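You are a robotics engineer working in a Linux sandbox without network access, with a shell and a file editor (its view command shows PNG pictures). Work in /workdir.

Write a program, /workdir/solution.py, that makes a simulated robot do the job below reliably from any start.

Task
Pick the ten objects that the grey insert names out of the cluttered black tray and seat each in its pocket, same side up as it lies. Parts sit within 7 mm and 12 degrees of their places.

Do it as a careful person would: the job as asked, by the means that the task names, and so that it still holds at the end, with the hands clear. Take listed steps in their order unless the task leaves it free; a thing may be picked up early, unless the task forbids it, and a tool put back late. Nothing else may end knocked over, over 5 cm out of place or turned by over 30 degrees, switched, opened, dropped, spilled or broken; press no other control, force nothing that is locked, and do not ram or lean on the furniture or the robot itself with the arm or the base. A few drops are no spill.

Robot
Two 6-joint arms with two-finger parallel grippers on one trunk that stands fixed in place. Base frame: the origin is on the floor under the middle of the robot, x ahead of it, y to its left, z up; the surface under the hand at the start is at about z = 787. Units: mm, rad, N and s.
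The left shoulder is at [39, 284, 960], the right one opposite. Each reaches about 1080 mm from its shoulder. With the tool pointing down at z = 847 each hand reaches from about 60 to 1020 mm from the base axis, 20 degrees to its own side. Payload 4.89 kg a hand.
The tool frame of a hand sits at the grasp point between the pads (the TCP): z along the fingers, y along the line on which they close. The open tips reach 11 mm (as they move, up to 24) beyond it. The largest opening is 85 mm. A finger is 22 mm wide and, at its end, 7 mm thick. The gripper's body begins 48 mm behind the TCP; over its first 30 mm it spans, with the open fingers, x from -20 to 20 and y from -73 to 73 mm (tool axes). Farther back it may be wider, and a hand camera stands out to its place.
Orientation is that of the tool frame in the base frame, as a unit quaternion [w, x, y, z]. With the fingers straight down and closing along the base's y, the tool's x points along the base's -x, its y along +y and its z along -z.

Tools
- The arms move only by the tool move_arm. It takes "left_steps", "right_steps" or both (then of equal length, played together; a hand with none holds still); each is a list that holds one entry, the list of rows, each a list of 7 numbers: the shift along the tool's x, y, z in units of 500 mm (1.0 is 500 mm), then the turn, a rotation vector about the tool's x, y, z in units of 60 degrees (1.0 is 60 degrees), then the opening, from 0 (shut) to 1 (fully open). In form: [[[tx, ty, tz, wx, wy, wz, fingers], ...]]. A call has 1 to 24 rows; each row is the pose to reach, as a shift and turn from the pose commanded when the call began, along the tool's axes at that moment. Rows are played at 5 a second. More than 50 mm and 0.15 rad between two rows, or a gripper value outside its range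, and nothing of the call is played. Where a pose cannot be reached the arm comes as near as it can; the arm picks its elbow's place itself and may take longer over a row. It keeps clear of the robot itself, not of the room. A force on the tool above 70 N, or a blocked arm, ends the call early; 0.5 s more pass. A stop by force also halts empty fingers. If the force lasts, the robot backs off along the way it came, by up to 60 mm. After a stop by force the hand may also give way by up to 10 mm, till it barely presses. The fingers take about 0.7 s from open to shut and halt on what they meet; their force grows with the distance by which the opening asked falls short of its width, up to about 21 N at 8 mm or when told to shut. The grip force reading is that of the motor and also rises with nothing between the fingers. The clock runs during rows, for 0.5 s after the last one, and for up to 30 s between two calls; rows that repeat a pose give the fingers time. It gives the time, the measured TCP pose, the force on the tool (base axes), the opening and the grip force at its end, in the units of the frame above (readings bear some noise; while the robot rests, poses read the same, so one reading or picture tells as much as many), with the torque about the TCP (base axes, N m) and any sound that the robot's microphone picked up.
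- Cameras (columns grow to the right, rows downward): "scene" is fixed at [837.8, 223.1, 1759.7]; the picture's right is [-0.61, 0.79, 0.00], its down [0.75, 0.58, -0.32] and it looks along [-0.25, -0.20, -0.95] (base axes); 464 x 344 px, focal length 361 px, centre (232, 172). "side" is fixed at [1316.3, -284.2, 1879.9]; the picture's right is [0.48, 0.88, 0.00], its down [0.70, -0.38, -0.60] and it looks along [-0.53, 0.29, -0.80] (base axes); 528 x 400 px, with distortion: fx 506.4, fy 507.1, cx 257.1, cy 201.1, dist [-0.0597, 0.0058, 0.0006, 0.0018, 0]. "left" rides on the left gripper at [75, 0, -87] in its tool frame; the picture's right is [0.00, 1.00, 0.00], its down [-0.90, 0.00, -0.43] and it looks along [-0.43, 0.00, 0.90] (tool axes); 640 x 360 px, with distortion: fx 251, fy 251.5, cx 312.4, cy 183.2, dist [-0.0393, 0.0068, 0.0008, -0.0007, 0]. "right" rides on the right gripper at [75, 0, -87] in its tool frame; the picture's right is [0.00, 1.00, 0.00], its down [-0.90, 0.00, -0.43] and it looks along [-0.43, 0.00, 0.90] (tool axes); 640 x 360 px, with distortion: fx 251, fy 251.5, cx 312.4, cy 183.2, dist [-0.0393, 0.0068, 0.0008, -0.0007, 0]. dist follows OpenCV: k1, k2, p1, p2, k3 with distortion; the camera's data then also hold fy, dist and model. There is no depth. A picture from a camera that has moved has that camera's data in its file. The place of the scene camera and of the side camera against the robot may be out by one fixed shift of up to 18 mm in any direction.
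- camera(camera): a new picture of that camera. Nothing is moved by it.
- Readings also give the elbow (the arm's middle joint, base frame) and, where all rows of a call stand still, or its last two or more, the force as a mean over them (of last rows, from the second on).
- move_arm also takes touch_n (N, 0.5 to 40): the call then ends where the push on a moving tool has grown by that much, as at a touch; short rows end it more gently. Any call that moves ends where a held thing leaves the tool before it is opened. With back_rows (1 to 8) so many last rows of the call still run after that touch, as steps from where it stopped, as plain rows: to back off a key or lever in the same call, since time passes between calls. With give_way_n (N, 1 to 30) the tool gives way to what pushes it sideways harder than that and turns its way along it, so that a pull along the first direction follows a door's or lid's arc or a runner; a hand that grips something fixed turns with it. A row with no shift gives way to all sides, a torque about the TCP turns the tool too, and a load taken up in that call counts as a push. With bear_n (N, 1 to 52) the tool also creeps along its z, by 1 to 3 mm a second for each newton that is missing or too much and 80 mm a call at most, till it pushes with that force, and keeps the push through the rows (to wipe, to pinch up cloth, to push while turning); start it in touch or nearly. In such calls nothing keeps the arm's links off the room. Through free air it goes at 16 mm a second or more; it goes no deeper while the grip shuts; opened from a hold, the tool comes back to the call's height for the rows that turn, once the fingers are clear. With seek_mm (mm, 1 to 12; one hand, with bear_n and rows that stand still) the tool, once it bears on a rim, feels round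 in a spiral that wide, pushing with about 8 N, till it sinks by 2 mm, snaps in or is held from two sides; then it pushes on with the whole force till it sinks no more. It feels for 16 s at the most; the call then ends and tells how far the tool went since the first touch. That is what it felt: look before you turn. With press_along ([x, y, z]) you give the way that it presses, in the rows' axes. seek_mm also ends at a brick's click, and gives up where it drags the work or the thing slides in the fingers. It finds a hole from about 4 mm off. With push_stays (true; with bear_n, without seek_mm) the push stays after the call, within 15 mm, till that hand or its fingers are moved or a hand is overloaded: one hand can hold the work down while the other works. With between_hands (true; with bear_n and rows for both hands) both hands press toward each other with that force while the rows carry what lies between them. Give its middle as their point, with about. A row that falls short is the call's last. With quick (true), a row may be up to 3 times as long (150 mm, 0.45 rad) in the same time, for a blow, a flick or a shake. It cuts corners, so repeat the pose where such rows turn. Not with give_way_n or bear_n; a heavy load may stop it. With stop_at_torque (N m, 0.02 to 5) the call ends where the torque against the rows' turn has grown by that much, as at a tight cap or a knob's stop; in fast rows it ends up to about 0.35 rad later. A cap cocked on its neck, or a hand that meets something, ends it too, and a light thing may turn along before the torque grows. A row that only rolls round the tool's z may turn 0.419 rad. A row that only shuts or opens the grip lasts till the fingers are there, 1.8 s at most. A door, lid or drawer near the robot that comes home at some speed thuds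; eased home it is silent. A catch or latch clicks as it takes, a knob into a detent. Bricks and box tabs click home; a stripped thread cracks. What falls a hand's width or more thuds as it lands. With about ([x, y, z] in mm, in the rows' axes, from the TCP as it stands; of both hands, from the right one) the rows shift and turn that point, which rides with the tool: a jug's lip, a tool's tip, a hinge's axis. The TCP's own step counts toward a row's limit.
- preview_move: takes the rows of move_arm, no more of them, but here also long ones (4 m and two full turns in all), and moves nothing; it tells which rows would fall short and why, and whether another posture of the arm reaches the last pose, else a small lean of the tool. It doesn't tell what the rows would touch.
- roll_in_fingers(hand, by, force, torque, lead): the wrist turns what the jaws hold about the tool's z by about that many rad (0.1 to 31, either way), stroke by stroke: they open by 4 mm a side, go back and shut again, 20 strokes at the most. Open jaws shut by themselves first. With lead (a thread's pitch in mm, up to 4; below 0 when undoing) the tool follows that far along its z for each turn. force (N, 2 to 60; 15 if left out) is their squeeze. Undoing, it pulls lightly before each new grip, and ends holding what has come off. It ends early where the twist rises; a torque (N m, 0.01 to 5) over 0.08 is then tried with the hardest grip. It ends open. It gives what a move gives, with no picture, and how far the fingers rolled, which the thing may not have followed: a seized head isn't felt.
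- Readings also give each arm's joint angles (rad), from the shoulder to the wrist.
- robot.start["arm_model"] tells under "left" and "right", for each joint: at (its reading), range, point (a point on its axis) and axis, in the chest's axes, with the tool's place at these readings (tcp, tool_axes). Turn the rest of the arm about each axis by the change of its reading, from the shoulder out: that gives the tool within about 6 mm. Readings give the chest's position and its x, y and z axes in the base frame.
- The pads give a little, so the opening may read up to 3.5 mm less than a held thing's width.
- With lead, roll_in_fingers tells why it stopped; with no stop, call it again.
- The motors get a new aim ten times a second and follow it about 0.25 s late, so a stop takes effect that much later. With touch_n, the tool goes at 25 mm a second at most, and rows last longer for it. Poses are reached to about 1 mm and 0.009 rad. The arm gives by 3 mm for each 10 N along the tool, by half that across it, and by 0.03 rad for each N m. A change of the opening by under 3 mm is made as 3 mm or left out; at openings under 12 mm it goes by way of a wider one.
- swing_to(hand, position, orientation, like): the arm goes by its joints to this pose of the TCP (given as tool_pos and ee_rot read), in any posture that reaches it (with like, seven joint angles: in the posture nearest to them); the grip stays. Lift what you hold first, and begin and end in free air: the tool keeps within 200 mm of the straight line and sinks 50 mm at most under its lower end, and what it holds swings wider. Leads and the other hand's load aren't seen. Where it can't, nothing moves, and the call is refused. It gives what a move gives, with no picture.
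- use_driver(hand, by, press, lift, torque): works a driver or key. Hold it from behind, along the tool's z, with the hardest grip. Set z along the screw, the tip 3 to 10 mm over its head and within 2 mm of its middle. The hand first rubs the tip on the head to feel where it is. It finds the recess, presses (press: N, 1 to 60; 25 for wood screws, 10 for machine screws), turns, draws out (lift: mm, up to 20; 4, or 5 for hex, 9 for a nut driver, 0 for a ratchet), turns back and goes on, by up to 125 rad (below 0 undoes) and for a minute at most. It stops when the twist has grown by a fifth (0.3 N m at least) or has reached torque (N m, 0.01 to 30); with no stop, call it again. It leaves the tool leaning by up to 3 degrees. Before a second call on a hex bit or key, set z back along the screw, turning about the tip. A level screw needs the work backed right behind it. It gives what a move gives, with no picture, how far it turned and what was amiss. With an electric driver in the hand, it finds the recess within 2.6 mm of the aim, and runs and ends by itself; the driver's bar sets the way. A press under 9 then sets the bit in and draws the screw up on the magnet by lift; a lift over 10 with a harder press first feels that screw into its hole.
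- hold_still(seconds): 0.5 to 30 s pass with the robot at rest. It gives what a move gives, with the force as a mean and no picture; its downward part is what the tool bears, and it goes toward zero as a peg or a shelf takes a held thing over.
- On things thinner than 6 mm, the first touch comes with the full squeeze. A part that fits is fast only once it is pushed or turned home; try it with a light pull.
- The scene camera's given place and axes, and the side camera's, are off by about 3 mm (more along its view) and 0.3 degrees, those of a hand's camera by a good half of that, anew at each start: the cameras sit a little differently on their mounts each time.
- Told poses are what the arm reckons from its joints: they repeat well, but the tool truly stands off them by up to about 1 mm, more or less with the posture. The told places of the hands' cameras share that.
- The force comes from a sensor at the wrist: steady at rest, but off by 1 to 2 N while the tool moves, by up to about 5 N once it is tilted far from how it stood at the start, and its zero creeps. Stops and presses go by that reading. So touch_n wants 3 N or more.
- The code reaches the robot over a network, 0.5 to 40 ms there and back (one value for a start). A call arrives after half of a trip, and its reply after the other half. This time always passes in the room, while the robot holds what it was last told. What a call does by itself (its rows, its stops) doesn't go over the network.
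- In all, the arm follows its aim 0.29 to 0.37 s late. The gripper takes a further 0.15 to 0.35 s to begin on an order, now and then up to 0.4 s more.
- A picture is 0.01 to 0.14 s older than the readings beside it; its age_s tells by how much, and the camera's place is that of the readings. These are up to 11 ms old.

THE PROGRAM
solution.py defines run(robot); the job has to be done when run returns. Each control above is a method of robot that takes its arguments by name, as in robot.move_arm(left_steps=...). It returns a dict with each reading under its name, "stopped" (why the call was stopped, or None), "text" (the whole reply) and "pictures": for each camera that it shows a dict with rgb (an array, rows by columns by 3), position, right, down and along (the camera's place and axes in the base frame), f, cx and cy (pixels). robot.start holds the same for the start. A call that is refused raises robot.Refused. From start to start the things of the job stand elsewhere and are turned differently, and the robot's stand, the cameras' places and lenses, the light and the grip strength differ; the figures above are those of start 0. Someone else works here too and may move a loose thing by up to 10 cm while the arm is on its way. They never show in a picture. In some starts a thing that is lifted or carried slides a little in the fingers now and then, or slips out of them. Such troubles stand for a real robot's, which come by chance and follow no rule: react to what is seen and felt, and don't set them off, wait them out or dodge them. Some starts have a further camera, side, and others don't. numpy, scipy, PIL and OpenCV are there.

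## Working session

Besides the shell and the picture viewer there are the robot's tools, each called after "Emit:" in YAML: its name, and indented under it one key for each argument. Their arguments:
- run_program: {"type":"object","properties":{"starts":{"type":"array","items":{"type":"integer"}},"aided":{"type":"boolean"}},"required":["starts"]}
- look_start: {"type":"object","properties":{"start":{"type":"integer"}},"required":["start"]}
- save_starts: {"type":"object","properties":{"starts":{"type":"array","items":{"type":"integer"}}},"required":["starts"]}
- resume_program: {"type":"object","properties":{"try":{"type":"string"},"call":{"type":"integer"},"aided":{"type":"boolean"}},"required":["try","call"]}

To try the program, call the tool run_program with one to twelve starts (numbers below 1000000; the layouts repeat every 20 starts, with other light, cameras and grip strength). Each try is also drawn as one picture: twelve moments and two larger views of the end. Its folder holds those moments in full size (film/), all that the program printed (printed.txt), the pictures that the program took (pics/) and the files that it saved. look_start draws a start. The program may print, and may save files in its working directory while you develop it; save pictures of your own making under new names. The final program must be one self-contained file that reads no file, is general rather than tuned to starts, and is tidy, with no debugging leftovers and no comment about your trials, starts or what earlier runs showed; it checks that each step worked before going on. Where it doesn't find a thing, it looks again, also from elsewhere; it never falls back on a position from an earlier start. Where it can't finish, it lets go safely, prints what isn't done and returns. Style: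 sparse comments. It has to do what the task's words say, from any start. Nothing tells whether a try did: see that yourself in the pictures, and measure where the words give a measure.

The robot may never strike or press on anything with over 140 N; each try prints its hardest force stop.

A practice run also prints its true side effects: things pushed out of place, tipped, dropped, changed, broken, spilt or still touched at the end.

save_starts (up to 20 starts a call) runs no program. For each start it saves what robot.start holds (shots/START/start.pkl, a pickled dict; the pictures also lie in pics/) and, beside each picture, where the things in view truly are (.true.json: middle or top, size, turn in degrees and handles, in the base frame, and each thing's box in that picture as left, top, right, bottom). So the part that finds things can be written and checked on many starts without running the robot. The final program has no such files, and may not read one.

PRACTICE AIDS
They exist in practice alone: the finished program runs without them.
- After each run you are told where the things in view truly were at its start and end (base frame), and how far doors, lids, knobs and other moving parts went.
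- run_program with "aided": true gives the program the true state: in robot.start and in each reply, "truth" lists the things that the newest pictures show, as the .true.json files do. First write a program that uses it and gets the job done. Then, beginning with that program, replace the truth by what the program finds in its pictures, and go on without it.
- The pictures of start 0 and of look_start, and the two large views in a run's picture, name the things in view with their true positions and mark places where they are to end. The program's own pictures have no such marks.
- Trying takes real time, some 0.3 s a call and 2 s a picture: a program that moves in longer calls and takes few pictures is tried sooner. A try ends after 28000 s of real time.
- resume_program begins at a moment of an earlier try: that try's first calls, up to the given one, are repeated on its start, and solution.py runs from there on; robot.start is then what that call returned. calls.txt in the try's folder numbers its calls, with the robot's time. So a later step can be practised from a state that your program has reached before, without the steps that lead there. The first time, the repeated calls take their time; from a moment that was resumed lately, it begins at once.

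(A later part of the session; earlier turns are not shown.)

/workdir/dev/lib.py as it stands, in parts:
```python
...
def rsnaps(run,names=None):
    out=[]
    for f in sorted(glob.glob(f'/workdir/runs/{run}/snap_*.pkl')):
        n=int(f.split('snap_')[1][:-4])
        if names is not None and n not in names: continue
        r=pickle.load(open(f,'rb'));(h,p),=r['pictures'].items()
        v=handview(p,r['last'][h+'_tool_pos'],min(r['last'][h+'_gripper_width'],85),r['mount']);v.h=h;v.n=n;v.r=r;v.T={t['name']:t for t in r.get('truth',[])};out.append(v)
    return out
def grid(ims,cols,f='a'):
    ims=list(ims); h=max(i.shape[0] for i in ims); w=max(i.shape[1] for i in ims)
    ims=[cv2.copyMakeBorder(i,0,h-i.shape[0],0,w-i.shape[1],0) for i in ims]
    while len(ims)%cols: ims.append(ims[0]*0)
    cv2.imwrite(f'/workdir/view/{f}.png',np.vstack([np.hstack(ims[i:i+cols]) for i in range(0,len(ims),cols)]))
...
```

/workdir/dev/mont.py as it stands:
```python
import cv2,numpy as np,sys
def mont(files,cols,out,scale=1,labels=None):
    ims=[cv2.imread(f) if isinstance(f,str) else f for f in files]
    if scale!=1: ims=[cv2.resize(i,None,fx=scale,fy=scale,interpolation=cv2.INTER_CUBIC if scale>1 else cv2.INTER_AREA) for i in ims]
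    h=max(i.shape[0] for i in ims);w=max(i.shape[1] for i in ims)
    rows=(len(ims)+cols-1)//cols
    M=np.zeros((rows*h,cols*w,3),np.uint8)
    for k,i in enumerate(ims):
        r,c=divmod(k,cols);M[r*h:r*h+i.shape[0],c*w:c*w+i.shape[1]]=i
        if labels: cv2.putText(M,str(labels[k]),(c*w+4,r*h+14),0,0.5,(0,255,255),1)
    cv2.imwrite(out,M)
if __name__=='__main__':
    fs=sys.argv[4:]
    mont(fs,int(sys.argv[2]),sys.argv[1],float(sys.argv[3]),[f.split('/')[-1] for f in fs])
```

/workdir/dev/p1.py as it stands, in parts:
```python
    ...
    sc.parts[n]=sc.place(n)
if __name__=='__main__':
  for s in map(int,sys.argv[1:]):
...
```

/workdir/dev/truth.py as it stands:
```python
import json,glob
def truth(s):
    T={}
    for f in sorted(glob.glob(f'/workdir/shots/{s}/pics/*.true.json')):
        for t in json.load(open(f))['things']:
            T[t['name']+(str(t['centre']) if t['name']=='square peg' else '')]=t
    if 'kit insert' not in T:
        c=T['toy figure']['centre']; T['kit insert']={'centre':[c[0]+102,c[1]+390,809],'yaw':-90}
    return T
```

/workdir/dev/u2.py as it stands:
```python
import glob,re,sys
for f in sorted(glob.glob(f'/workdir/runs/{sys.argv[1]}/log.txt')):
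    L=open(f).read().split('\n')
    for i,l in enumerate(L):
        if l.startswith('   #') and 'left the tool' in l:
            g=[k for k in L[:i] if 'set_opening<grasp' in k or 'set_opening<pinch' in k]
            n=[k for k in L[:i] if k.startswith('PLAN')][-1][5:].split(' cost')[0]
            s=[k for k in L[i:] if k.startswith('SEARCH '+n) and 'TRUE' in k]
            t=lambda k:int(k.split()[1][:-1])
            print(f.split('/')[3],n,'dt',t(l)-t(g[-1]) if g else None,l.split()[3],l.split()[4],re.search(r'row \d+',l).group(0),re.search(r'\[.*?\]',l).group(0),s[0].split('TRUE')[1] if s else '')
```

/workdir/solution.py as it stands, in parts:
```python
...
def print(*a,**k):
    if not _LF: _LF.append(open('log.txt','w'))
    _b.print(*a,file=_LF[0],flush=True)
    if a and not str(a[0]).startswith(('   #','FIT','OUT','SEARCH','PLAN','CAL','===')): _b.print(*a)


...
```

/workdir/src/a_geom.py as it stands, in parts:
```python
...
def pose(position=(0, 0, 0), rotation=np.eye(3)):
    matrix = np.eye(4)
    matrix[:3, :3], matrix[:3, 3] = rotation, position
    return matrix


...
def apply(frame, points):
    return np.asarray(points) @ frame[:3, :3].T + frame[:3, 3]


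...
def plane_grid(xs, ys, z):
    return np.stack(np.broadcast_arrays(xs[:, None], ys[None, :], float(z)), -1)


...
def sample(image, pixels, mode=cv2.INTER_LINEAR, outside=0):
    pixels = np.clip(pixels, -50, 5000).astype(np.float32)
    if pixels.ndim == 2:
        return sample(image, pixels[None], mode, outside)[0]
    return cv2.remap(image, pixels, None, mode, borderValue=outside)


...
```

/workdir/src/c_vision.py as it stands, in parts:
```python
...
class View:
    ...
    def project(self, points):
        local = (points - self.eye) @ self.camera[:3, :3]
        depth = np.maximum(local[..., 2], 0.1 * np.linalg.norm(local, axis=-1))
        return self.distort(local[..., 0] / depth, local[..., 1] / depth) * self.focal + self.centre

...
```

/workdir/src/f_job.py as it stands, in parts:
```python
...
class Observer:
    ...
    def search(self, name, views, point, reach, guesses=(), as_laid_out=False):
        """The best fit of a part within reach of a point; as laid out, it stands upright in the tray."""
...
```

Emit:
run_program:
  starts: [1002,1004,1009,1000,1012,1013]
  aided: true

```text
start 1002: the program ran to its end; ended at 497 s after 239 calls; force stops 0; side effects: none; picture: runs/023_start1002/film.png
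truly, at the start (base frame, mm): toy figure middle [788.0, -120.0, 824.0], turned -93.0 degrees; printed step block middle [767.0, -200.0, 840.0], turned -94.0 degrees; wall hook pack middle [890.0, -206.0, 821.0], turned -119.0 degrees; pipe connector middle [887.0, -275.0, 828.0], turned -90.0 degrees; self-inking stamp middle [761.0, -251.0, 821.0], turned 89.0 degrees; round tape measure middle [838.0, -164.0, 815.0], turned -90.0 degrees; hex prism middle [767.0, 31.0, 820.0], turned 0.0 degrees; spool middle [767.0, -32.0, 821.0], turned -90.0 degrees; cross block middle [726.0, 0.0, 818.0], turned -90.0 degrees; printed statuette middle [953.0, 39.0, 846.0], turned -90.0 degrees; square peg middle [630.0, 402.0, 822.0], turned -78.0 degrees; square peg middle [555.0, 406.0, 822.0], turned -84.0 degrees; square peg middle [480.0, 410.0, 822.0], turned -90.0 degrees; kit insert middle [890.0, 270.0, 809.0], turned -90.0 degrees; stamp grip middle [775.0, -252.0, 820.0], slid to -0.0 (shut 0.0, open 11.0); dish brush middle [901.0, -53.0, 841.0], turned -71.0 degrees
truly, at the end (base frame, mm): toy figure middle [778.0, 198.0, 827.0], turned -89.0 degrees; printed step block middle [759.0, 310.0, 843.0], turned -91.0 degrees; wall hook pack middle [926.0, 357.0, 824.0], turned -90.0 degrees; pipe connector middle [779.0, 382.0, 831.0], turned -89.0 degrees; self-inking stamp middle [920.0, 171.0, 824.0], turned 90.0 degrees; round tape measure middle [895.0, 262.0, 818.0], turned -102.0 degrees; hex prism middle [970.0, 262.0, 823.0], turned -30.0 degrees; spool middle [1040.0, 362.0, 824.0], turned -82.0 degrees; cross block middle [1040.0, 280.0, 821.0], turned -90.0 degrees; printed statuette middle [1040.0, 172.0, 849.0], turned -89.0 degrees; square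 peg middle [480.0, 410.0, 822.0], turned -90.0 degrees; square peg middle [555.0, 406.0, 822.0], turned -84.0 degrees; trial card middle [550.0, 700.0, 788.0], turned -93.0 degrees; square peg middle [630.0, 402.0, 822.0], turned -78.0 degrees; trial card middle [650.0, 700.0, 788.0], turned -86.0 degrees
truly, parts that move: stamp grip slides from 0 (shut) to 11 (open) mm: -0 at the start, -0 to -0 on the way, -0 at the end
tape: it slipped out of the fingers
connector: stopped in row 6 (right hand): the held thing left the tool; the commanded pose is now the measured one
connector: stopped in row 5 (right hand): the held thing left the tool; the commanded pose is now the measured one
DIE 30 223
DIE 40 227
DIE 22 231
BUTTON 24 234
BUTTON 0 236
BUTTON -24 238
All ten parts are seated.
real 480s calls 239

start 1004: the program ran to its end; ended at 497 s after 244 calls; force stops 0; side effects: none; picture: runs/023_start1004/film.png
truly, at the start (base frame, mm): toy figure middle [738.0, -220.0, 824.0], turned -93.0 degrees; printed step block middle [717.0, -300.0, 840.0], turned -94.0 degrees; wall hook pack middle [840.0, -306.0, 821.0], turned -119.0 degrees; pipe connector middle [837.0, -375.0, 828.0], turned -90.0 degrees; self-inking stamp middle [711.0, -351.0, 821.0], turned 89.0 degrees; round tape measure middle [788.0, -264.0, 815.0], turned -90.0 degrees; hex prism middle [717.0, -69.0, 820.0], turned 0.0 degrees; spool middle [717.0, -132.0, 821.0], turned -90.0 degrees; cross block middle [676.0, -100.0, 818.0], turned -90.0 degrees; printed statuette middle [903.0, -61.0, 846.0], turned -90.0 degrees; stamp grip middle [725.0, -352.0, 820.0], slid to -0.0 (shut 0.0, open 11.0); square peg middle [580.0, 302.0, 822.0], turned -78.0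 degrees; square peg middle [505.0, 306.0, 822.0], turned -84.0 degrees; square peg middle [430.0, 310.0, 822.0], turned -90.0 degrees; kit insert middle [840.0, 170.0, 809.0], turned -90.0 degrees; felt sample tile middle [712.0, 459.0, 791.0], turned -84.0 degrees
truly, at the end (base frame, mm): toy figure middle [728.0, 98.0, 827.0], turned -90.0 degrees; printed step block middle [710.0, 210.0, 843.0], turned -90.0 degrees; wall hook pack middle [875.0, 257.0, 824.0], turned -90.0 degrees; pipe connector middle [729.0, 284.0, 831.0], turned -91.0 degrees; self-inking stamp middle [870.0, 72.0, 824.0], turned 90.0 degrees; round tape measure middle [844.0, 161.0, 818.0], turned -81.0 degrees; hex prism middle [920.0, 161.0, 823.0], turned -30.0 degrees; spool middle [990.0, 262.0, 824.0], turned -90.0 degrees; cross block middle [990.0, 179.0, 821.0], turned -90.0 degrees; printed statuette middle [990.0, 71.0, 849.0], turned -89.0 degrees; trial card middle [500.0, 600.0, 788.0], turned -93.0 degrees; square peg middle [430.0, 310.0, 822.0], turned -90.0 degrees; square peg middle [505.0, 306.0, 822.0], turned -84.0 degrees; trial card middle [600.0, 600.0, 788.0], turned -86.0 degrees; square peg middle [580.0, 302.0, 822.0], turned -78.0 degrees
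truly, parts that move: stamp grip slides from 0 (shut) to 11 (open) mm: -0 at the start, -0 to -0 on the way, -0 at the end
tape: stopped in row 9 (left hand): the held thing left the tool; the commanded pose is now the measured one
connector: stopped in row 14 (right hand): the held thing left the tool; the commanded pose is now the measured one
DIE 30 228
DIE 40 232
DIE 22 236
BUTTON 24 239
BUTTON 0 241
BUTTON -24 243
Not seated: connector
real 516s calls 244

start 1009: the program ran to its end; ended at 469 s after 225 calls; force stops 0; side effects: none; picture: runs/023_start1009/film.png
truly, at the start (base frame, mm): toy figure middle [688.0, -120.0, 824.0], turned -93.0 degrees; printed step block middle [667.0, -200.0, 840.0], turned -94.0 degrees; wall hook pack middle [790.0, -206.0, 821.0], turned -119.0 degrees; pipe connector middle [787.0, -275.0, 828.0], turned -90.0 degrees; self-inking stamp middle [661.0, -251.0, 821.0], turned 89.0 degrees; round tape measure middle [738.0, -164.0, 815.0], turned -90.0 degrees; hex prism middle [667.0, 31.0, 820.0], turned 0.0 degrees; spool middle [667.0, -32.0, 821.0], turned -90.0 degrees; cross block middle [626.0, 0.0, 818.0], turned -90.0 degrees; printed statuette middle [853.0, 39.0, 846.0], turned -90.0 degrees; stamp grip middle [675.0, -252.0, 820.0], slid to -0.0 (shut 0.0, open 11.0); square peg middle [530.0, 402.0, 822.0], turned -78.0 degrees; kit insert middle [790.0, 270.0, 809.0], turned -90.0 degrees; square peg middle [455.0, 406.0, 822.0], turned -84.0 degrees; picking tray middle [819.0, -114.0, 831.0], turned -90.0 degrees; square peg middle [380.0, 410.0, 822.0], turned -90.0 degrees
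truly, at the end (base frame, mm): toy figure middle [677.0, 197.0, 827.0], turned -90.0 degrees; printed step block middle [660.0, 310.0, 843.0], turned -90.0 degrees; wall hook pack middle [826.0, 358.0, 824.0], turned -90.0 degrees; pipe connector middle [678.0, 382.0, 831.0], turned -90.0 degrees; self-inking stamp middle [820.0, 172.0, 824.0], turned 90.0 degrees; round tape measure middle [795.0, 263.0, 818.0], turned -91.0 degrees; hex prism middle [870.0, 262.0, 823.0], turned -30.0 degrees; spool middle [941.0, 361.0, 824.0], turned -93.0 degrees; cross block middle [940.0, 279.0, 821.0], turned -90.0 degrees; printed statuette middle [939.0, 171.0, 849.0], turned -90.0 degrees; square peg middle [380.0, 410.0, 822.0], turned -90.0 degrees; square peg middle [455.0, 406.0, 822.0], turned -84.0 degrees; square peg middle [530.0, 402.0, 822.0], turned -78.0 degrees; felt sample tile middle [662.0, 559.0, 791.0], turned -84.0 degrees
truly, parts that move: stamp grip slides from 0 (shut) to 11 (open) mm: -0 at the start, -0 to -0 on the way, -0 at the end
spool: stopped in row 17 (left hand): the held thing left the tool; the commanded pose is now the measured one
connector: stopped in row 5 (right hand): the held thing left the tool; the commanded pose is now the measured one
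connector: stopped in row 1 (left hand): the held thing left the tool; the commanded pose is now the measured one
DIE 30 209
DIE 40 213
DIE 22 217
BUTTON 24 220
BUTTON 0 222
BUTTON -24 224
All ten parts are seated.
real 475s calls 225

start 1000: the program ran to its end; ended at 416 s after 206 calls; force stops 0; side effects: none; picture: runs/023_start1000/film.png
truly, at the start (base frame, mm): toy figure middle [688.0, -70.0, 824.0], turned -93.0 degrees; printed step block middle [667.0, -150.0, 840.0], turned -94.0 degrees; wall hook pack middle [790.0, -156.0, 821.0], turned -119.0 degrees; pipe connector middle [787.0, -225.0, 828.0], turned -90.0 degrees; self-inking stamp middle [661.0, -201.0, 821.0], turned 89.0 degrees; round tape measure middle [738.0, -114.0, 815.0], turned -90.0 degrees; hex prism middle [667.0, 81.0, 820.0], turned 0.0 degrees; spool middle [667.0, 18.0, 821.0], turned -90.0 degrees; cross block middle [626.0, 50.0, 818.0], turned -90.0 degrees; printed statuette middle [853.0, 89.0, 846.0], turned -90.0 degrees; stamp grip middle [675.0, -202.0, 820.0], slid to -0.0 (shut 0.0, open 11.0); kit insert middle [790.0, 320.0, 809.0], turned -90.0 degrees; square peg middle [530.0, 452.0, 822.0], turned -78.0 degrees; picking tray middle [819.0, -64.0, 831.0], turned -90.0 degrees; dish brush middle [801.0, -3.0, 841.0], turned -71.0 degrees; magnet pack middle [773.0, -1.0, 809.0], turned -70.0 degrees
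truly, at the end (base frame, mm): toy figure middle [679.0, 248.0, 827.0], turned -90.0 degrees; printed step block middle [659.0, 361.0, 843.0], turned -90.0 degrees; wall hook pack middle [826.0, 408.0, 824.0], turned -90.0 degrees; pipe connector middle [678.0, 430.0, 831.0], turned -90.0 degrees; self-inking stamp middle [821.0, 222.0, 824.0], turned 90.0 degrees; round tape measure middle [796.0, 312.0, 818.0], turned -91.0 degrees; hex prism middle [871.0, 312.0, 823.0], turned 30.0 degrees; spool middle [940.0, 412.0, 824.0], turned -90.0 degrees; cross block middle [941.0, 329.0, 821.0], turned -90.0 degrees; printed statuette middle [939.0, 222.0, 849.0], turned -90.0 degrees; square peg middle [380.0, 460.0, 822.0], turned -90.0 degrees; square peg middle [455.0, 456.0, 822.0], turned -84.0 degrees; square peg middle [530.0, 452.0, 822.0], turned -78.0 degrees; trial card middle [450.0, 750.0, 788.0], turned -93.0 degrees; trial card middle [550.0, 750.0, 788.0], turned -86.0 degrees; felt sample tile middle [662.0, 609.0, 791.0], turned -84.0 degrees
truly, parts that move: stamp grip slides from 0 (shut) to 11 (open) mm: -0 at the start, -0 to -0 on the way, -0 at the end
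connector: the fingers did not get round it
connector: the fingers did not get round it
DIE 30 190
DIE 40 194
DIE 22 198
BUTTON 24 201
BUTTON 0 203
BUTTON -24 205
All ten parts are seated.
real 431s calls 206

start 1012: the program ran to its end; ended at 400 s after 189 calls; force stops 0; side effects: none; picture: runs/023_start1012/film.png
truly, at the start (base frame, mm): toy figure middle [638.0, -70.0, 824.0], turned -93.0 degrees; printed step block middle [617.0, -150.0, 840.0], turned -94.0 degrees; wall hook pack middle [740.0, -156.0, 821.0], turned -119.0 degrees; pipe connector middle [737.0, -225.0, 828.0], turned -90.0 degrees; self-inking stamp middle [611.0, -201.0, 821.0], turned 89.0 degrees; round tape measure middle [688.0, -114.0, 815.0], turned -90.0 degrees; hex prism middle [617.0, 81.0, 820.0], turned 0.0 degrees; spool middle [617.0, 18.0, 821.0], turned -90.0 degrees; cross block middle [576.0, 50.0, 818.0], turned -90.0 degrees; printed statuette middle [803.0, 89.0, 846.0], turned -90.0 degrees; stamp grip middle [625.0, -202.0, 820.0], slid to -0.0 (shut 0.0, open 11.0); square peg middle [480.0, 452.0, 822.0], turned -78.0 degrees; kit insert middle [740.0, 320.0, 809.0], turned -90.0 degrees; square peg middle [405.0, 456.0, 822.0], turned -84.0 degrees; picking tray middle [769.0, -64.0, 831.0], turned -90.0 degrees; printed ramp middle [888.0, -432.0, 815.0], turned -87.0 degrees
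truly, at the end (base frame, mm): toy figure middle [628.0, 247.0, 827.0], turned -90.0 degrees; printed step block middle [609.0, 360.0, 843.0], turned -90.0 degrees; wall hook pack middle [776.0, 408.0, 824.0], turned -91.0 degrees; pipe connector middle [627.0, 430.0, 831.0], turned -90.0 degrees; self-inking stamp middle [769.0, 221.0, 824.0], turned 90.0 degrees; round tape measure middle [746.0, 311.0, 818.0], turned -91.0 degrees; hex prism middle [820.0, 311.0, 823.0], turned -30.0 degrees; spool middle [891.0, 412.0, 824.0], turned -93.0 degrees; cross block middle [890.0, 330.0, 821.0], turned -90.0 degrees; printed statuette middle [890.0, 221.0, 849.0], turned -90.0 degrees; square peg middle [405.0, 456.0, 822.0], turned -84.0 degrees; square peg middle [330.0, 460.0, 822.0], turned -90.0 degrees; square peg middle [480.0, 452.0, 822.0], turned -78.0 degrees; trial card middle [400.0, 750.0, 788.0], turned -93.0 degrees; felt sample tile middle [612.0, 609.0, 791.0], turned -84.0 degrees; trial card middle [500.0, 750.0, 788.0], turned -86.0 degrees
truly, parts that move: stamp grip slides from 0 (shut) to 11 (open) mm: -0 at the start, -0 to -0 on the way, -0 at the end
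stamp: the fingers did not get round it
DIE 30 173
DIE 40 177
DIE 22 181
BUTTON 24 184
BUTTON 0 186
BUTTON -24 188
All ten parts are seated.
real 423s calls 189

start 1013: the program ran to its end; ended at 457 s after 211 calls; force stops 0; side effects: none; picture: runs/023_start1013/film.png
truly, at the start (base frame, mm): toy figure middle [688.0, -220.0, 824.0], turned -93.0 degrees; printed step block middle [667.0, -300.0, 840.0], turned -94.0 degrees; wall hook pack middle [790.0, -306.0, 821.0], turned -119.0 degrees; pipe connector middle [787.0, -375.0, 828.0], turned -90.0 degrees; self-inking stamp middle [661.0, -351.0, 821.0], turned 89.0 degrees; round tape measure middle [738.0, -264.0, 815.0], turned -90.0 degrees; hex prism middle [667.0, -69.0, 820.0], turned 0.0 degrees; spool middle [667.0, -132.0, 821.0], turned -90.0 degrees; cross block middle [626.0, -100.0, 818.0], turned -90.0 degrees; printed statuette middle [853.0, -61.0, 846.0], turned -90.0 degrees; stamp grip middle [675.0, -352.0, 820.0], slid to -0.0 (shut 0.0, open 11.0); square peg middle [530.0, 302.0, 822.0], turned -78.0 degrees; square peg middle [455.0, 306.0, 822.0], turned -84.0 degrees; square peg middle [380.0, 310.0, 822.0], turned -90.0 degrees; kit insert middle [790.0, 170.0, 809.0], turned -90.0 degrees; teether pack middle [882.0, -685.0, 835.0], turned -68.0 degrees
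truly, at the end (base frame, mm): toy figure middle [678.0, 99.0, 827.0], turned -90.0 degrees; printed step block middle [660.0, 210.0, 843.0], turned -90.0 degrees; wall hook pack middle [828.0, 257.0, 824.0], turned -90.0 degrees; pipe connector middle [677.0, 279.0, 831.0], turned -90.0 degrees; self-inking stamp middle [820.0, 72.0, 824.0], turned 90.0 degrees; round tape measure middle [795.0, 163.0, 818.0], turned -94.0 degrees; hex prism middle [871.0, 162.0, 823.0], turned -30.0 degrees; spool middle [941.0, 262.0, 824.0], turned -91.0 degrees; cross block middle [940.0, 180.0, 821.0], turned -90.0 degrees; printed statuette middle [939.0, 71.0, 849.0], turned -90.0 degrees; trial card middle [450.0, 600.0, 788.0], turned -93.0 degrees; trial card middle [550.0, 600.0, 788.0], turned -86.0 degrees; square peg middle [380.0, 310.0, 822.0], turned -90.0 degrees; square peg middle [455.0, 306.0, 822.0], turned -84.0 degrees; square peg middle [530.0, 302.0, 822.0], turned -78.0 degrees; aluminium sample tile middle [666.0, 537.0, 791.0], turned -89.0 degrees
truly, parts that move: stamp grip slides from 0 (shut) to 11 (open) mm: -0 at the start, -0 to -0 on the way, -0 at the end
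hook pack: stopped in row 7 (left hand): the held thing left the tool; the commanded pose is now the measured one
DIE 30 195
DIE 40 199
DIE 22 203
BUTTON 24 206
BUTTON 0 208
BUTTON -24 210
All ten parts are seated.
real 473s calls 211
```

```bash
cd /workdir/dev; python u2.py '023*'; for s in 1004 1000; do echo "=== $s"; awk '/=== connector call/{f=1} f' ../runs/023_start$s/log.txt | grep -v "^OUT\|look n\|park" | cut -c1-200 | head -42; done
```

```text
023_start1002 tape dt 8 feel<lower n19 row 10 [895.2, 262.2, 887.3]  [895.0, 262.0, 818.0] yaw -102.0 tilt 0 z [806.0, 830.0]
023_start1002 connector dt 2 transfer<seat n6 row 6 [932.9, -279.7, 959.4]  [911.0, -274.0, 828.0] yaw -92.0 tilt 0 z [803.0, 852.0]
023_start1002 connector dt 1 transfer<seat n6 row 5 [954.7, -280.6, 931.9]  [921.0, -274.0, 828.0] yaw -92.0 tilt 0 z [803.0, 852.0]
023_start1004 tape dt 3 hover<deliver n17 row 9 [624.3, 149.1, 900.7]  [585.0, 132.0, 800.0] yaw -83.0 tilt 0 z [787.0, 812.0]
023_start1004 connector dt 5 hover<deliver n22 row 14 [524.2, -196.7, 878.8]  [497.0, -180.0, 812.0] yaw -60.0 tilt 0 z [787.0, 837.0]
023_start1009 spool dt 6 hover<deliver n17 row 17 [936.5, 360.0, 900.4]  [895.0, 320.0, 837.0] yaw -93.0 tilt 0 z [819.0, 855.0]
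023_start1009 connector dt 2 transfer<seat n6 row 5 [837.7, -280.4, 928.0]  [788.0, -274.0, 828.0] yaw -90.0 tilt 0 z [803.0, 852.0]
023_start1009 connector dt 1 hover<deliver n18 row 1 [437.7, 0.1, 851.6]  [423.0, 44.0, 804.0] yaw -72.0 tilt 87 z [785.0, 824.0]
023_start1013 hook pack dt 4 transfer_pack<seat n7 row 7 [724.8, -266.1, 982.7]  [700.0, -267.0, 821.0] yaw -123.0 tilt 0 z [803.0, 838.0]
=== 1004
=== connector call 172 real 387s
PLAN connector cost 4.4 right grip(52.5, -5, 38) tilt 0 yaw 90 op 46 side [0. 0. 0.] goal [476.2  -0.1 787.7   0.    0.    0. ]
   #176 387s r travel<approach n20 [888.9, -380.9, 934.5] w46.4 g0.0 F[0.0, -0.2, 0.0] 
FIT approach connector v[177] s0.81 at [ 837.1 -374.6  828.3] [ 0.   0.  -0.3] d[ 0.5  0.1  0.  -0.  -0.   0.1] TRUE [837.0, -375.0, 828.0] yaw -91.0 tilt 0 z [803.0, 852.0]
   #178 391s r feel<grasp n16 [888.3, -380.0, 859.7] w46.4 g0.0 F[-0.2, -0.2, 0.6] 
   #179 393s r set_opening<grasp n3 [888.5, -380.1, 859.6] w31.7 g31.6 F[-0.3, 0.0, 0.6] 
   #180 395s r transfer<seat n6 [887.8, -380.3, 961.1] w31.7 g31.4 F[-0.3, -0.1, -1.1] 
   #181 398s r hover<deliver n22 [524.2, -196.7, 878.8] w0.0 g26.1 F[0.0, -0.1, 0.7] stopped in row 14 (right hand): the held thing left the tool; the commanded pose is now the measured one heard: thu
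   #182 399s r set_opening<put_back n3 [524.2, -196.7, 878.9] w0.0 g26.3 F[-0.1, -0.3, 0.9] 
connector: stopped in row 14 (right hand): the held thing left the tool; the commanded pose is now the measured one
SEARCH connector v[185, 187] s0.86 [ 495.3 -180.2  787.7    0.    -0.    30.4] 0.7s TRUE [497.0, -180.0, 812.0] yaw -60.0 tilt 0 z [787.0, 837.0]
PLAN connector cost 0.9 left grip(11, 0, 15) tilt 0 yaw 30 op 42 side [0. 0. 0.] goal [728.4 282.3 806.3  -0.1  -0.    0. ]
   #189 416s l travel<approach n21 [504.7, -174.5, 934.8] w42.5 g0.2 F[-0.4, 0.0, 0.3] 
FIT approach connector v[190] s0.94 at [ 497.2 -179.7  812.3] [ 0.   0.  30.4] d[ 1.5  0.   0.   0.   0.  -0. ] TRUE [497.0, -180.0, 812.0] yaw -60.0 tilt 0 z [787.0, 837.0]
   #191 421s l feel<grasp n24 [506.2, -174.2, 819.6] w42.5 g0.0 F[-0.3, 0.1, 0.5] 
   #192 423s l set_opening<grasp n3 [506.3, -174.2, 819.6] w28.8 g31.5 F[-0.1, -0.1, 0.5] 
   #193 424s l transfer<seat n2 [505.9, -174.1, 851.8] w28.8 g31.6 F[-0.2, 0.1, -0.7] 
   #194 429s l hover<deliver n20 [739.0, 282.7, 948.5] w28.4 g31.8 F[-0.1, -0.7, -0.1] 
FIT in_hand connector v[195] s0.36 at [728.3 282.  941.2] [-0.3  0.7 -0.1] d[-0.6 -0.6  0.1  0.2  1.  -0.3] TRUE [727.0, 280.0, 940.0] yaw -90.0 tilt 4 z [912.0, 969.0]
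FIT in_hand connector v[195] s0.94 at [727.9 281.4 939.7] [2.4 2.6 1. ] d[-1.8 -0.1 -1.3  2.8  2.9  0.8] TRUE [727.0, 280.0, 940.0] yaw -90.0 tilt 4 z [912.0, 969.0]
   #196 434s l feel<lower n22 [740.2, 283.9, 845.0] w28.4 g31.7 F[-0.2, 0.3, -0.2] 
   #197 436s l set_opening<let_go n3 [740.2, 284.0, 845.0] w38.3 g0.1 F[-0.2, 0.0, 0.1] 
   #198 438s l let_go<transfer n7 [736.5, 287.2, 934.8] w38.3 g0.1 F[-0.2, 0.1, -0.2] 
FIT check connector v[199] s0.82 at [728.7 284.7 831.3] [ 0.4  0.5 -0.4] d[-0.6  2.5  0.5  0.4  0.5 -0.4] TRUE [729.0, 284.0, 831.0] yaw -91.0 tilt 0 z [806.0, 855.0]
=== connector SEATED
FIT check spool v[201, 203, 205] s0.82 at [990.  261.8 824.7] [-0.  -0.4 -0. ] d[-0.1 -0.6 -0.1  0.2 -0.2  0. ] TRUE [990.0, 262.0, 824.0] yaw -90.0 tilt 0 z [806.0, 842.0]
FIT check cross v[201, 203, 205] s0.77 at [989.6 178.9 821.5] [-0.1 -0.3  0.4] d[-0.1  0.  -0.1 -0.  -0.2  0.2] TRUE [990.0, 179.0, 821.0] yaw -90.0 tilt 0 z [806.0, 836.0]
FIT check statuette v[201, 203, 205] s0.79 at [990.7  70.8 850.5] [-1.7 -2.2  0.2] d[ 2.6 -1.9 -0.1 -1.4 -1.9 -0.2] TRUE [990.0, 71.0, 849.0] yaw -89.0 tilt 0 z [806.0, 893.0]
FIT check hex v[201, 203, 205] s0.82 at [920.4 161.1 823.3] [-0.3  0.1  0. ] d[ 0.3  0.1 -0.3 -0.3  0.1 -0.2] TRUE [920.0, 161.0, 823.0] yaw -30.0 tilt 0 z [806.0, 840.0]
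FIT check step block v[201, 203, 205] s0.85 at [710.9 210.7 843.1] [-0.3  0.1 -0.4] d[ 0.3 -0.1 -0.2  0.1 -0.2  0.4] TRUE [710.0, 210.0, 843.0] yaw -90.0 tilt 0 z [806.0, 881.0]
FIT check stamp v[201, 203, 205] s0.90 at [877.3  72.4 823.7] [ 0.8 -0.4  0.4] d[-0.   0.4 -0.1  0.9  0.   0.4] TRUE [870.0, 72.0, 824.0] yaw 90.0 tilt 92 z [805.0, 843.0]
FIT check figure v[201, 203, 205] s0.76 at [729.2  98.7 827.3] [0.1 0.9 0. ] d[ 0.1  0.1 -0.5  0.2  0.3 -0.1] TRUE [728.0, 98.0, 827.0] yaw -90.0 tilt 0 z [806.0, 848.0]
FIT check tape v[201, 203, 205] s0.88 at [846.4 159.7 818.6] [ 0. -0. -0.] d[ 0.6 -0.8  0.1  0.1 -0.   0. ] TRUE [844.0, 161.0, 818.0] yaw -81.0 tilt 0 z [806.0, 830.0]
FIT check hook pack v[201, 203, 205] s0.85 at [875.5 257.  823.8] [ 0.2  0.1 -0.2] d[-0.1  0.3 -0.2  0.3  0.2  0.1] TRUE [875.0, 257.0, 824.0] yaw -90.0 tilt 0 z [806.0, 841.0]
FIT check connector v[201, 203, 205] s0.58 at [728.5 287.7 831.4] [1.6 0.3 2. ] d[ 0.1  3.7  0.   1.3 -0.3  2.5] TRUE [729.0, 284.0, 831.0] yaw -91.0 tilt 0 z [806.0, 855.0]
=== connector call 205 real 456s
SEARCH connector v[207, 209] s0.78 [728.  284.6 806.7   0.   -0.   -0. ] 0.5s TRUE [729.0, 284.0, 831.0] yaw -91.0 tilt 0 z [806.0, 855.0]
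=== connector SEATED
FIT check spool v[211, 213, 215] s0.80 at [990.1 262.  824.6] [ 0.1 -0.5  0. ] d[ 0.4  0.2 -0.2  0.1 -0.  -0. ] TRUE [990.0, 262.0, 824.0] yaw -90.0 tilt 0 z [806.0, 842.0]
FIT check cross v[211, 213, 215] s0.78 at [989.5 179.  821.4] [-0.  -0.5  0.4] d[ 0.2  0.1 -0.1  0.1 -0.2  0. ] TRUE [990.0, 179.0, 821.0] yaw -90.0 tilt 0 z [806.0, 836.0]
FIT check statuette v[211, 213, 215] s0.77 at [990.7  70.7 850.5] [-1.9 -2.8  1. ] d[ 0.6 -0.3 -0.  -0.3 -0.5  0.8] TRUE [990.0, 71.0, 849.0] yaw -89.0 tilt 0 z [806.0, 893.0]
FIT check hex v[211, 213, 215] s0.82 at [920.4 161.1 823.3] [-0.3  0.1  0.2] d[ 0.2 -0.  -0.1 -0.   0.   0.1] TRUE [920.0, 161.0, 823.0] yaw -30.0 tilt 0 z [806.0, 840.0]
=== 1000
=== connector call 128 real 288s
PLAN connector cost 4.4 right grip(52.5, -5, 38) tilt 0 yaw 90 op 46 side [0. 0. 0.] goal [423.1  -0.1 787.7   0.    0.    0. ]
   #132 288s r travel<approach n20 [838.4, -229.4, 934.2] w46.5 g0.0 F[-0.2, 0.2, 0.3] 
FIT approach connector v[133] s0.85 at [ 786.5 -223.4  828.3] [ 0.   0.  -0.1] d[ 0.4 -0.2  0.   0.  -0.   0.2] TRUE [787.0, -225.0, 828.0] yaw -90.0 tilt 0 z [803.0, 852.0]
   #134 292s r feel<grasp n16 [838.6, -228.4, 859.8] w45.9 g0.0 F[0.6, 0.0, 0.5] 
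   #135 294s r set_opening<grasp n3 [838.6, -228.4, 859.8] w0.0 g26.2 F[0.1, -0.2, 0.7] 
   #136 296s r set_opening<grasp n3 [838.6, -228.4, 859.8] w45.9 g0.1 F[0.2, -0.1, 0.5] 
connector: the fingers did not get round it
SEARCH connector v[139, 141] s0.87 [ 818.9 -148.5  803.7    0.    -0.    10.2] 1.1s TRUE [820.0, -150.0, 828.0] yaw -80.0 tilt 0 z [803.0, 852.0]
SEARCH connector v[139, 141, 143, 145] s0.85 [ 818.9 -148.5  803.7    0.    -0.    10.3] 0.5s TRUE [820.0, -150.0, 828.0] yaw -80.0 tilt 0 z [803.0, 852.0]
PLAN connector cost 1.6 right grip(11, 0, 15) tilt 0 yaw 10 op 42 side [0. 0. 0.] goal [423.1  -0.1 787.7   0.    0.    0. ]
   #148 317s r travel<approach n12 [830.2, -146.9, 935.2] w42.8 g0.1 F[0.0, -0.1, 0.1] 
FIT approach connector v[149] s0.87 at [ 819.6 -148.7  828.2] [ 0.  -0.  10.2] d[ 0.2 -0.4  0.   0.   0.  -0.1] TRUE [820.0, -150.0, 828.0] yaw -80.0 tilt 0 z [803.0, 852.0]
   #150 321s r feel<grasp n21 [830.5, -147.4, 859.1] w42.8 g0.1 F[0.4, -0.3, -0.1] stopped in row 19 (right hand): TOUCH; the commanded pose now lies on the row's line, as far along as the tool
connector: the fingers did not get round it
SEARCH connector v[153, 155] s0.87 [ 818.8 -148.6  803.7    0.    -0.    10.4] 0.7s TRUE [820.0, -150.0, 828.0] yaw -80.0 tilt 0 z [803.0, 852.0]
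PLAN connector cost 3.4 right grip(50, -5, 40) tilt 8 yaw 10 op 41 side [0. 0. 0.] goal [423.1  -0.1 787.7   0.    0.    0. ]
   #158 335s r travel<approach n13 [866.5, -145.0, 934.5] w41.2 g0.1 F[-0.2, -0.3, 0.8] 
FIT approach connector v[159] s0.89 at [ 818.7 -148.8  828.3] [ 0.  -0.  10.1] d[-0.7 -0.5  0.   0.  -0.  -0.3] TRUE [820.0, -150.0, 828.0] yaw -80.0 tilt 0 z [803.0, 852.0]
   #160 339s r feel<grasp n17 [866.5, -145.6, 858.9] w41.2 g0.1 F[-0.2, -0.5, 0.6] 
   #161 340s r set_opening<grasp n3 [866.5, -145.6, 858.9] w26.4 g32.0 F[0.0, -0.4, 0.9] 
   #162 342s r transfer<seat n6 [866.3, -145.4, 959.6] w26.4 g31.5 F[-0.7, -0.1, -0.2] 
   #163 346s r hover<deliver n15 [471.7, -3.4, 943.2] w26.4 g31.7 F[0.1, -0.4, 0.4] 
FIT in_hand connector v[164] s0.94 at [423.9   2.1 913.6] [ 0.3  1.  -0.4] d[-0.6  0.5  1.1  0.5  1.1 -0.3] TRUE [425.0, 1.0, 912.0] yaw -91.0 tilt 0 z [887.0, 937.0]
   #165 351s r feel<lower n22 [471.7, -4.6, 843.4] w26.4 g31.5 F[0.0, 0.1, 1.6] stopped in row 22 (right hand): TOUCH; the commanded pose now lies on the row's line, as far along as the tool
   #166 353s r set_opening<let_go n3 [471.7, -4.6, 843.3] w36.3 g0.1 F[-0.3, 0.0, 1.2] 
   #167 355s r let_go<transfer n7 [460.8, -4.2, 934.6] w36.3 g0.0 F[0.3, -0.5, 0.9] 
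FIT check connector v[168] s0.95 at [424.8   1.1 812.4] [ 0.9  0.5 -0.1] d[ 0.9  1.5  0.1  0.9  0.5 -0.1] TRUE [426.0, 0.0, 812.0] yaw -90.0 tilt 0 z [787.0, 837.0]
PLAN connector cost 0.5 left grip(11, 0, 15) tilt 1 yaw -0 op 42 side [0. 0. 0.] goal [676.9 432.8 806.1  -0.    0.1   0.1]
   #170 363s l travel<approach n17 [435.0, 0.3, 935.1] w42.5 g0.0 F[-0.5, -0.4, -0.1] 
FIT approach connector v[171] s0.94 at [425.1   0.5 812.4] [0.9 0.5 0.1] d[ 0.3 -0.6 -0.  -0.   0.   0.2] TRUE [426.0, 0.0, 812.0] yaw -90.0 tilt 0 z [787.0, 837.0]
   #172 369s l feel<grasp n24 [435.5, 0.4, 825.1] w42.5 g0.1 F[-0.2, -0.7, 0.2] 
   #173 370s l feel<grasp n1 [435.3, 0.7, 820.3] w42.5 g0.0 F[-0.2, -0.3, -0.2] 
   #174 371s l set_opening<grasp n3 [435.3, 0.7, 820.4] w28.8 g31.8 F[-0.1, -0.2, 0.1] 
   #175 372s l transfer<seat n2 [435.1, 0.7, 852.1] w28.8 g32.1 F[-0.3, -0.9, -0.7] 
   #176 377s l hover<deliver n19 [687.6, 434.0, 948.7] w28.8 g31.9 F[0.0, -0.5, -0.4] 
FIT in_hand connector v[177] s0.83 at [677.5 434.2 940.5] [-0.6  0.5 -0.3] d[ 0.3 -0.2 -0.2 -0.7  0.3 -0.4] TRUE [678.0, 433.0, 941.0] yaw -91.0 tilt 2 z [915.0, 966.0]
   #178 382s l feel<lower n23 [687.8, 432.4, 843.4] w28.8 g32.2 F[-0.1, -0.7, -0.5] 
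   #179 384s l set_opening<let_go n3 [687.8, 432.4, 843.4] w38.4 g0.0 F[-0.3, -0.5, -0.1] 
   #180 386s l let_go<transfer n7 [686.4, 431.6, 935.2] w38.4 g0.1 F[-0.3, -0.8, -0.7] 
FIT check connector v[181] s0.77 at [676.2 431.4 830.7] [0.5 0.5 0.7] d[-1.5 -1.5  0.1  0.5  0.4  0.6] TRUE [678.0, 430.0, 831.0] yaw -90.0 tilt 0 z [806.0, 855.0]
=== connector SEATED
```

```bash
cd /workdir/dev; cat > u4.py <<'EOF'
import glob,re,sys,collections
import numpy as np
C=collections.defaultdict(lambda:[0,0,[]])
for f in sorted(glob.glob('/workdir/runs/0[12]*/log.txt')):
    if int(f.split('/')[3][:3])<15: continue
    L=open(f).read().split('\n'); key=None; last=None
    for l in L:
        if l.startswith('PLAN'): key=re.sub(r' cost.*grip',' ',l[5:].split(' tilt')[0])[:40]; last=None
        if 'transfer<seat' in l and 'let_go' not in l and key and last is None: C[key][0]+=1; last=0
        if l.startswith('   #') and 'left the tool' in l: C[key][1]+=1
        if l.startswith('FIT in_hand'):
            at=np.array(re.search(r'at \[(.*?)\]',l).group(1).split(),float); d=np.array(re.search(r' d\[(.*?)\]',l).group(1).split(),float)
            m=re.search(r'TRUE \[(.*?)\] yaw \S+ tilt (\d+)',l)
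            if m and last==0:
                last=1; t=np.array(m.group(1).split(','),float); e=t-(at-d[:3])
                if key.startswith('stamp'): e[:2]=0
                if np.linalg.norm(e)>3.5: C[key][2].append((f.split('/')[3][:3]+'_'+f.split('/')[3][9:],e.round().astype(int).tolist(),int(m.group(2))))
for k,v in sorted(C.items()):
    if v[0]>3: print(k,v[0],'slips',v[1],v[2][:7])
EOF
python u4.py | cut -c1-330; python - <<'EOF'
from lib import *
import re
ims=[];im2=[]
for d in sorted(glob.glob('../runs/023*')):
    run=os.path.basename(d); log=open(d+'/log.txt').read()
    for v in rsnaps(run,[int(n) for n in re.findall(r'^DIE \S+ (\d+)',log,re.M)]):
        F=v.r['state']['parts']['stamp']; ys,zs=np.meshgrid(-np.arange(-26,26,.25),np.arange(36,0,-.25)); P=np.stack([0*ys-23,ys,zs],-1)
        ims.append((255*(sample(v.rgb,v.project(apply(F,P)),cv2.INTER_CUBIC).clip(0,255)[:,:,::-1]/255)**.6).astype(np.uint8))
    for v in rsnaps(run,[int(n) for n in re.findall(r'^BUTTON \S+ (\d+)',log,re.M)]):
        F=v.r['state']['parts']['tape']; P=plane_grid(np.arange(-18,18,.25),np.arange(-26,26,.25),24)
        im2.append(sample(v.rgb,v.project(apply(F,P)),cv2.INTER_CUBIC).clip(0,255)[:,:,::-1].astype(np.uint8))
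grid(ims+im2,6)
EOF
```

```text
connector (11, 0, 15) 28 slips 2 []
connector (50, -5, 40) 26 slips 4 [('015_110', [2, 1, -4], 4)]
connector (52.5, -5, 38) 16 slips 2 [('023_1009', [1, 3, -8], 4)]
cross (0, 0, 25) 46 slips 0 [('023_1000', [2, -1, -8], 0), ('023_1004', [0, -1, -4], 0)]
figure (-10, 0, 21) 43 slips 2 []
figure (-17, 0, 20) 18 slips 0 []
figure (55, 0, 22) 8 slips 0 [('019_101', [2, 1, -17], 18)]
hex (0, 0, 26) 43 slips 1 [('017_103', [1, 0, -4], 1), ('023_1013', [0, 0, -4], 0)]
spool (0, 0, 30) 47 slips 3 []
spool (0, 0, 32) 5 slips 0 []
stamp (7, 0, 28) 20 slips 0 []
stamp (7, 0, 29) 45 slips 0 [('017_204', [0, 0, -11], 86), ('020_110', [0, 0, -9], 90)]
statuette (5, 0, 46) 42 slips 2 []
statuette (5.5, 0, 72) 8 slips 0 []
step block (3, 0, 58) 49 slips 0 [('015_105', [2, 0, -5], 1), ('017_105', [1, 0, -4], 0), ('023_1000', [0, 0, -5], 0)]
tape (0, 0, 15) 18 slips 3 []
tape (6, 0, 15) 45 slips 1 [('015_108', [-2, -2, -7], 60)]
```

View /workdir/view/a.png

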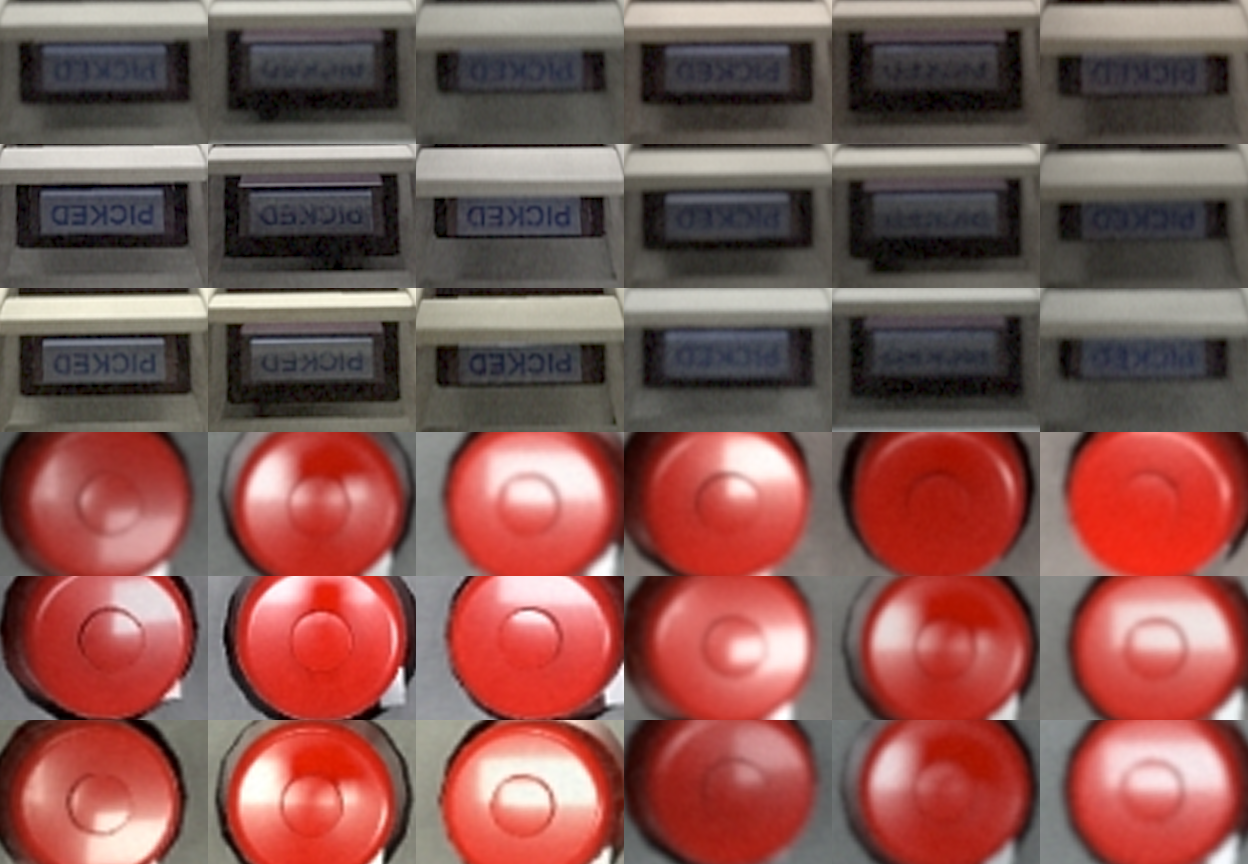

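```bash
cd /workdir/dev; cat > u5.py <<'EOF'
from lib import *
import re
def lettering(word,length,height,th=7,font=0):
    ink=cv2.putText(np.zeros((80,400),np.uint8),word,(10,60),font,2,255,th)
    x,y,w,h=cv2.boundingRect(ink)
    return np.pad(cv2.resize(ink[y:y+h,x:x+w],(round(4*length),round(4*height)),interpolation=cv2.INTER_AREA),4)
def likeness(view,plane,mark,a=1.5,b=4,ch=0):
    rows,cols=((np.arange(n+24)-n/2-12)/4 for n in mark.shape)
    patch=np.log(20+sample(view.rgb@ch if not np.isscalar(ch) else view.rgb[...,ch],view.project(apply(plane,plane_grid(rows,cols,0))),cv2.INTER_CUBIC).clip(0,None))
    patch,mark=(ndimage.gaussian_filter(i,a)-ndimage.gaussian_filter(i,b) for i in (np.float32(patch),-np.float32(mark)))
    return cv2.matchTemplate(patch,mark,cv2.TM_CCOEFF_NORMED).max()
D=[];B=[]
for d in sorted(glob.glob('../runs/023*')):
    run=os.path.basename(d); log=open(d+'/log.txt').read()
    D+=rsnaps(run,[int(n) for n in re.findall(r'^DIE \S+ (\d+)',log,re.M)]); B+=rsnaps(run,[int(n) for n in re.findall(r'^BUTTON \S+ (\d+)',log,re.M)])
DIE=pose((-23,0,18),np.array([-Z,Y,X]).T)
if __name__=='__main__':
  for font,L,H,th,a,b in ((0,25,5.3,7,1.5,4),(0,25.6,5.3,7,1.5,4),(0,24.5,5.3,7,1.5,4),(0,25,4.8,7,1.5,4),(0,25,5.3,9,1.5,4),(2,25,5.3,6,1.5,4),(0,25,5.3,7,2,4),(0,25,5.3,7,1,3),(0,25,5.3,7,2,8)):
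    m=lettering('PICKED',L,H,th,font)
    s=np.array([[likeness(v,v.r['state']['parts']['stamp']@DIE,k,a,b) for k in (m,m[::-1,::-1])] for v in D]).reshape(6,3,2)
    print(font,L,H,th,a,b,s[...,0].mean(0),'diff30',(s[:,0,0]-s[:,0,1]),'diff22',(s[:,2,0]-s[:,2,1]))
  ring=cv2.circle(np.zeros((80,80),np.uint8),(40,40),31,255,3)
  U=[v for v in rsnaps('018_start103',range(265,323)) if 'round tape measure' in v.T and np.linalg.norm(v.eye-v.T['round tape measure']['centre'])<330 and v.T['round tape measure']['tilt']>150]
  for a,b,ch in ((1.5,4,0),(1.5,4,np.ones(3)),(2,3,np.ones(3)),(2,3,0),(3,5,0)):
    print(a,b,'top',np.array([likeness(v,v.r['state']['parts']['tape']@pose(24*Z),ring,a,b,ch) for v in B]),'\n   under',np.array([likeness(v,pose(v.T['round tape measure']['centre']+12*Z),ring,a,b,ch) for v in U]))
EOF
python u5.py
```

```text
0 25 5.3 7 1.5 4 [0.57 0.47 0.53] diff30 [0.27 0.23 0.28 0.18 0.22 0.29] diff22 [0.23 0.2  0.29 0.2  0.3  0.12]
0 25.6 5.3 7 1.5 4 [0.61 0.49 0.57] diff30 [0.28 0.25 0.3  0.19 0.25 0.29] diff22 [0.24 0.22 0.32 0.22 0.33 0.14]
0 24.5 5.3 7 1.5 4 [0.51 0.42 0.45] diff30 [0.24 0.2  0.25 0.15 0.18 0.28] diff22 [0.17 0.16 0.19 0.16 0.24 0.08]
0 25 4.8 7 1.5 4 [0.57 0.51 0.54] diff30 [0.27 0.23 0.29 0.11 0.23 0.29] diff22 [0.22 0.17 0.28 0.2  0.31 0.14]
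0 25 5.3 9 1.5 4 [0.56 0.48 0.51] diff30 [0.24 0.21 0.26 0.17 0.19 0.29] diff22 [0.19 0.17 0.25 0.18 0.26 0.09]
2 25 5.3 6 1.5 4 [0.61 0.49 0.58] diff30 [0.3  0.25 0.31 0.2  0.23 0.33] diff22 [0.24 0.24 0.3  0.21 0.33 0.18]
0 25 5.3 7 2 4 [0.59 0.49 0.53] diff30 [0.27 0.23 0.27 0.2  0.2  0.3 ] diff22 [0.22 0.2  0.29 0.21 0.29 0.12]
0 25 5.3 7 1 3 [0.53 0.43 0.51] diff30 [0.25 0.23 0.31 0.14 0.27 0.25] diff22 [0.2  0.19 0.27 0.18 0.31 0.13]
0 25 5.3 7 2 8 [0.66 0.61 0.51] diff30 [0.17 0.13 0.23 0.17 0.17 0.22] diff22 [0.1  0.11 0.2  0.02 0.18 0.06]
1.5 4 top [0.58 0.58 0.62 0.57 0.51 0.49 0.71 0.69 0.66 0.49 0.58 0.57 0.66 0.68 0.52 0.43 0.5  0.57] 
   under [0.22 0.18 0.05 0.15 0.13 0.11 0.   0.   0.14 0.09 0.11]
1.5 4 top [0.55 0.5  0.55 0.54 0.45 0.43 0.71 0.61 0.66 0.41 0.5  0.48 0.65 0.59 0.53 0.37 0.44 0.5 ] 
   under [0.17 0.15 0.04 0.12 0.13 0.1  0.   0.   0.15 0.05 0.14]
2 3 top [0.55 0.52 0.54 0.54 0.44 0.43 0.71 0.63 0.66 0.41 0.51 0.48 0.65 0.61 0.52 0.37 0.44 0.49] 
   under [0.18 0.15 0.05 0.14 0.13 0.1  0.   0.   0.14 0.05 0.14]
2 3 top [0.59 0.58 0.61 0.56 0.5  0.48 0.71 0.7  0.66 0.48 0.57 0.56 0.66 0.68 0.51 0.42 0.49 0.55] 
   under [0.22 0.17 0.05 0.15 0.12 0.11 0.   0.   0.14 0.1  0.11]
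3 5 top [0.61 0.6  0.71 0.61 0.58 0.55 0.73 0.67 0.68 0.57 0.65 0.66 0.68 0.71 0.65 0.51 0.58 0.69] 
   under [0.22 0.21 0.07 0.15 0.17 0.14 0.   0.   0.21 0.1  0.14]
```

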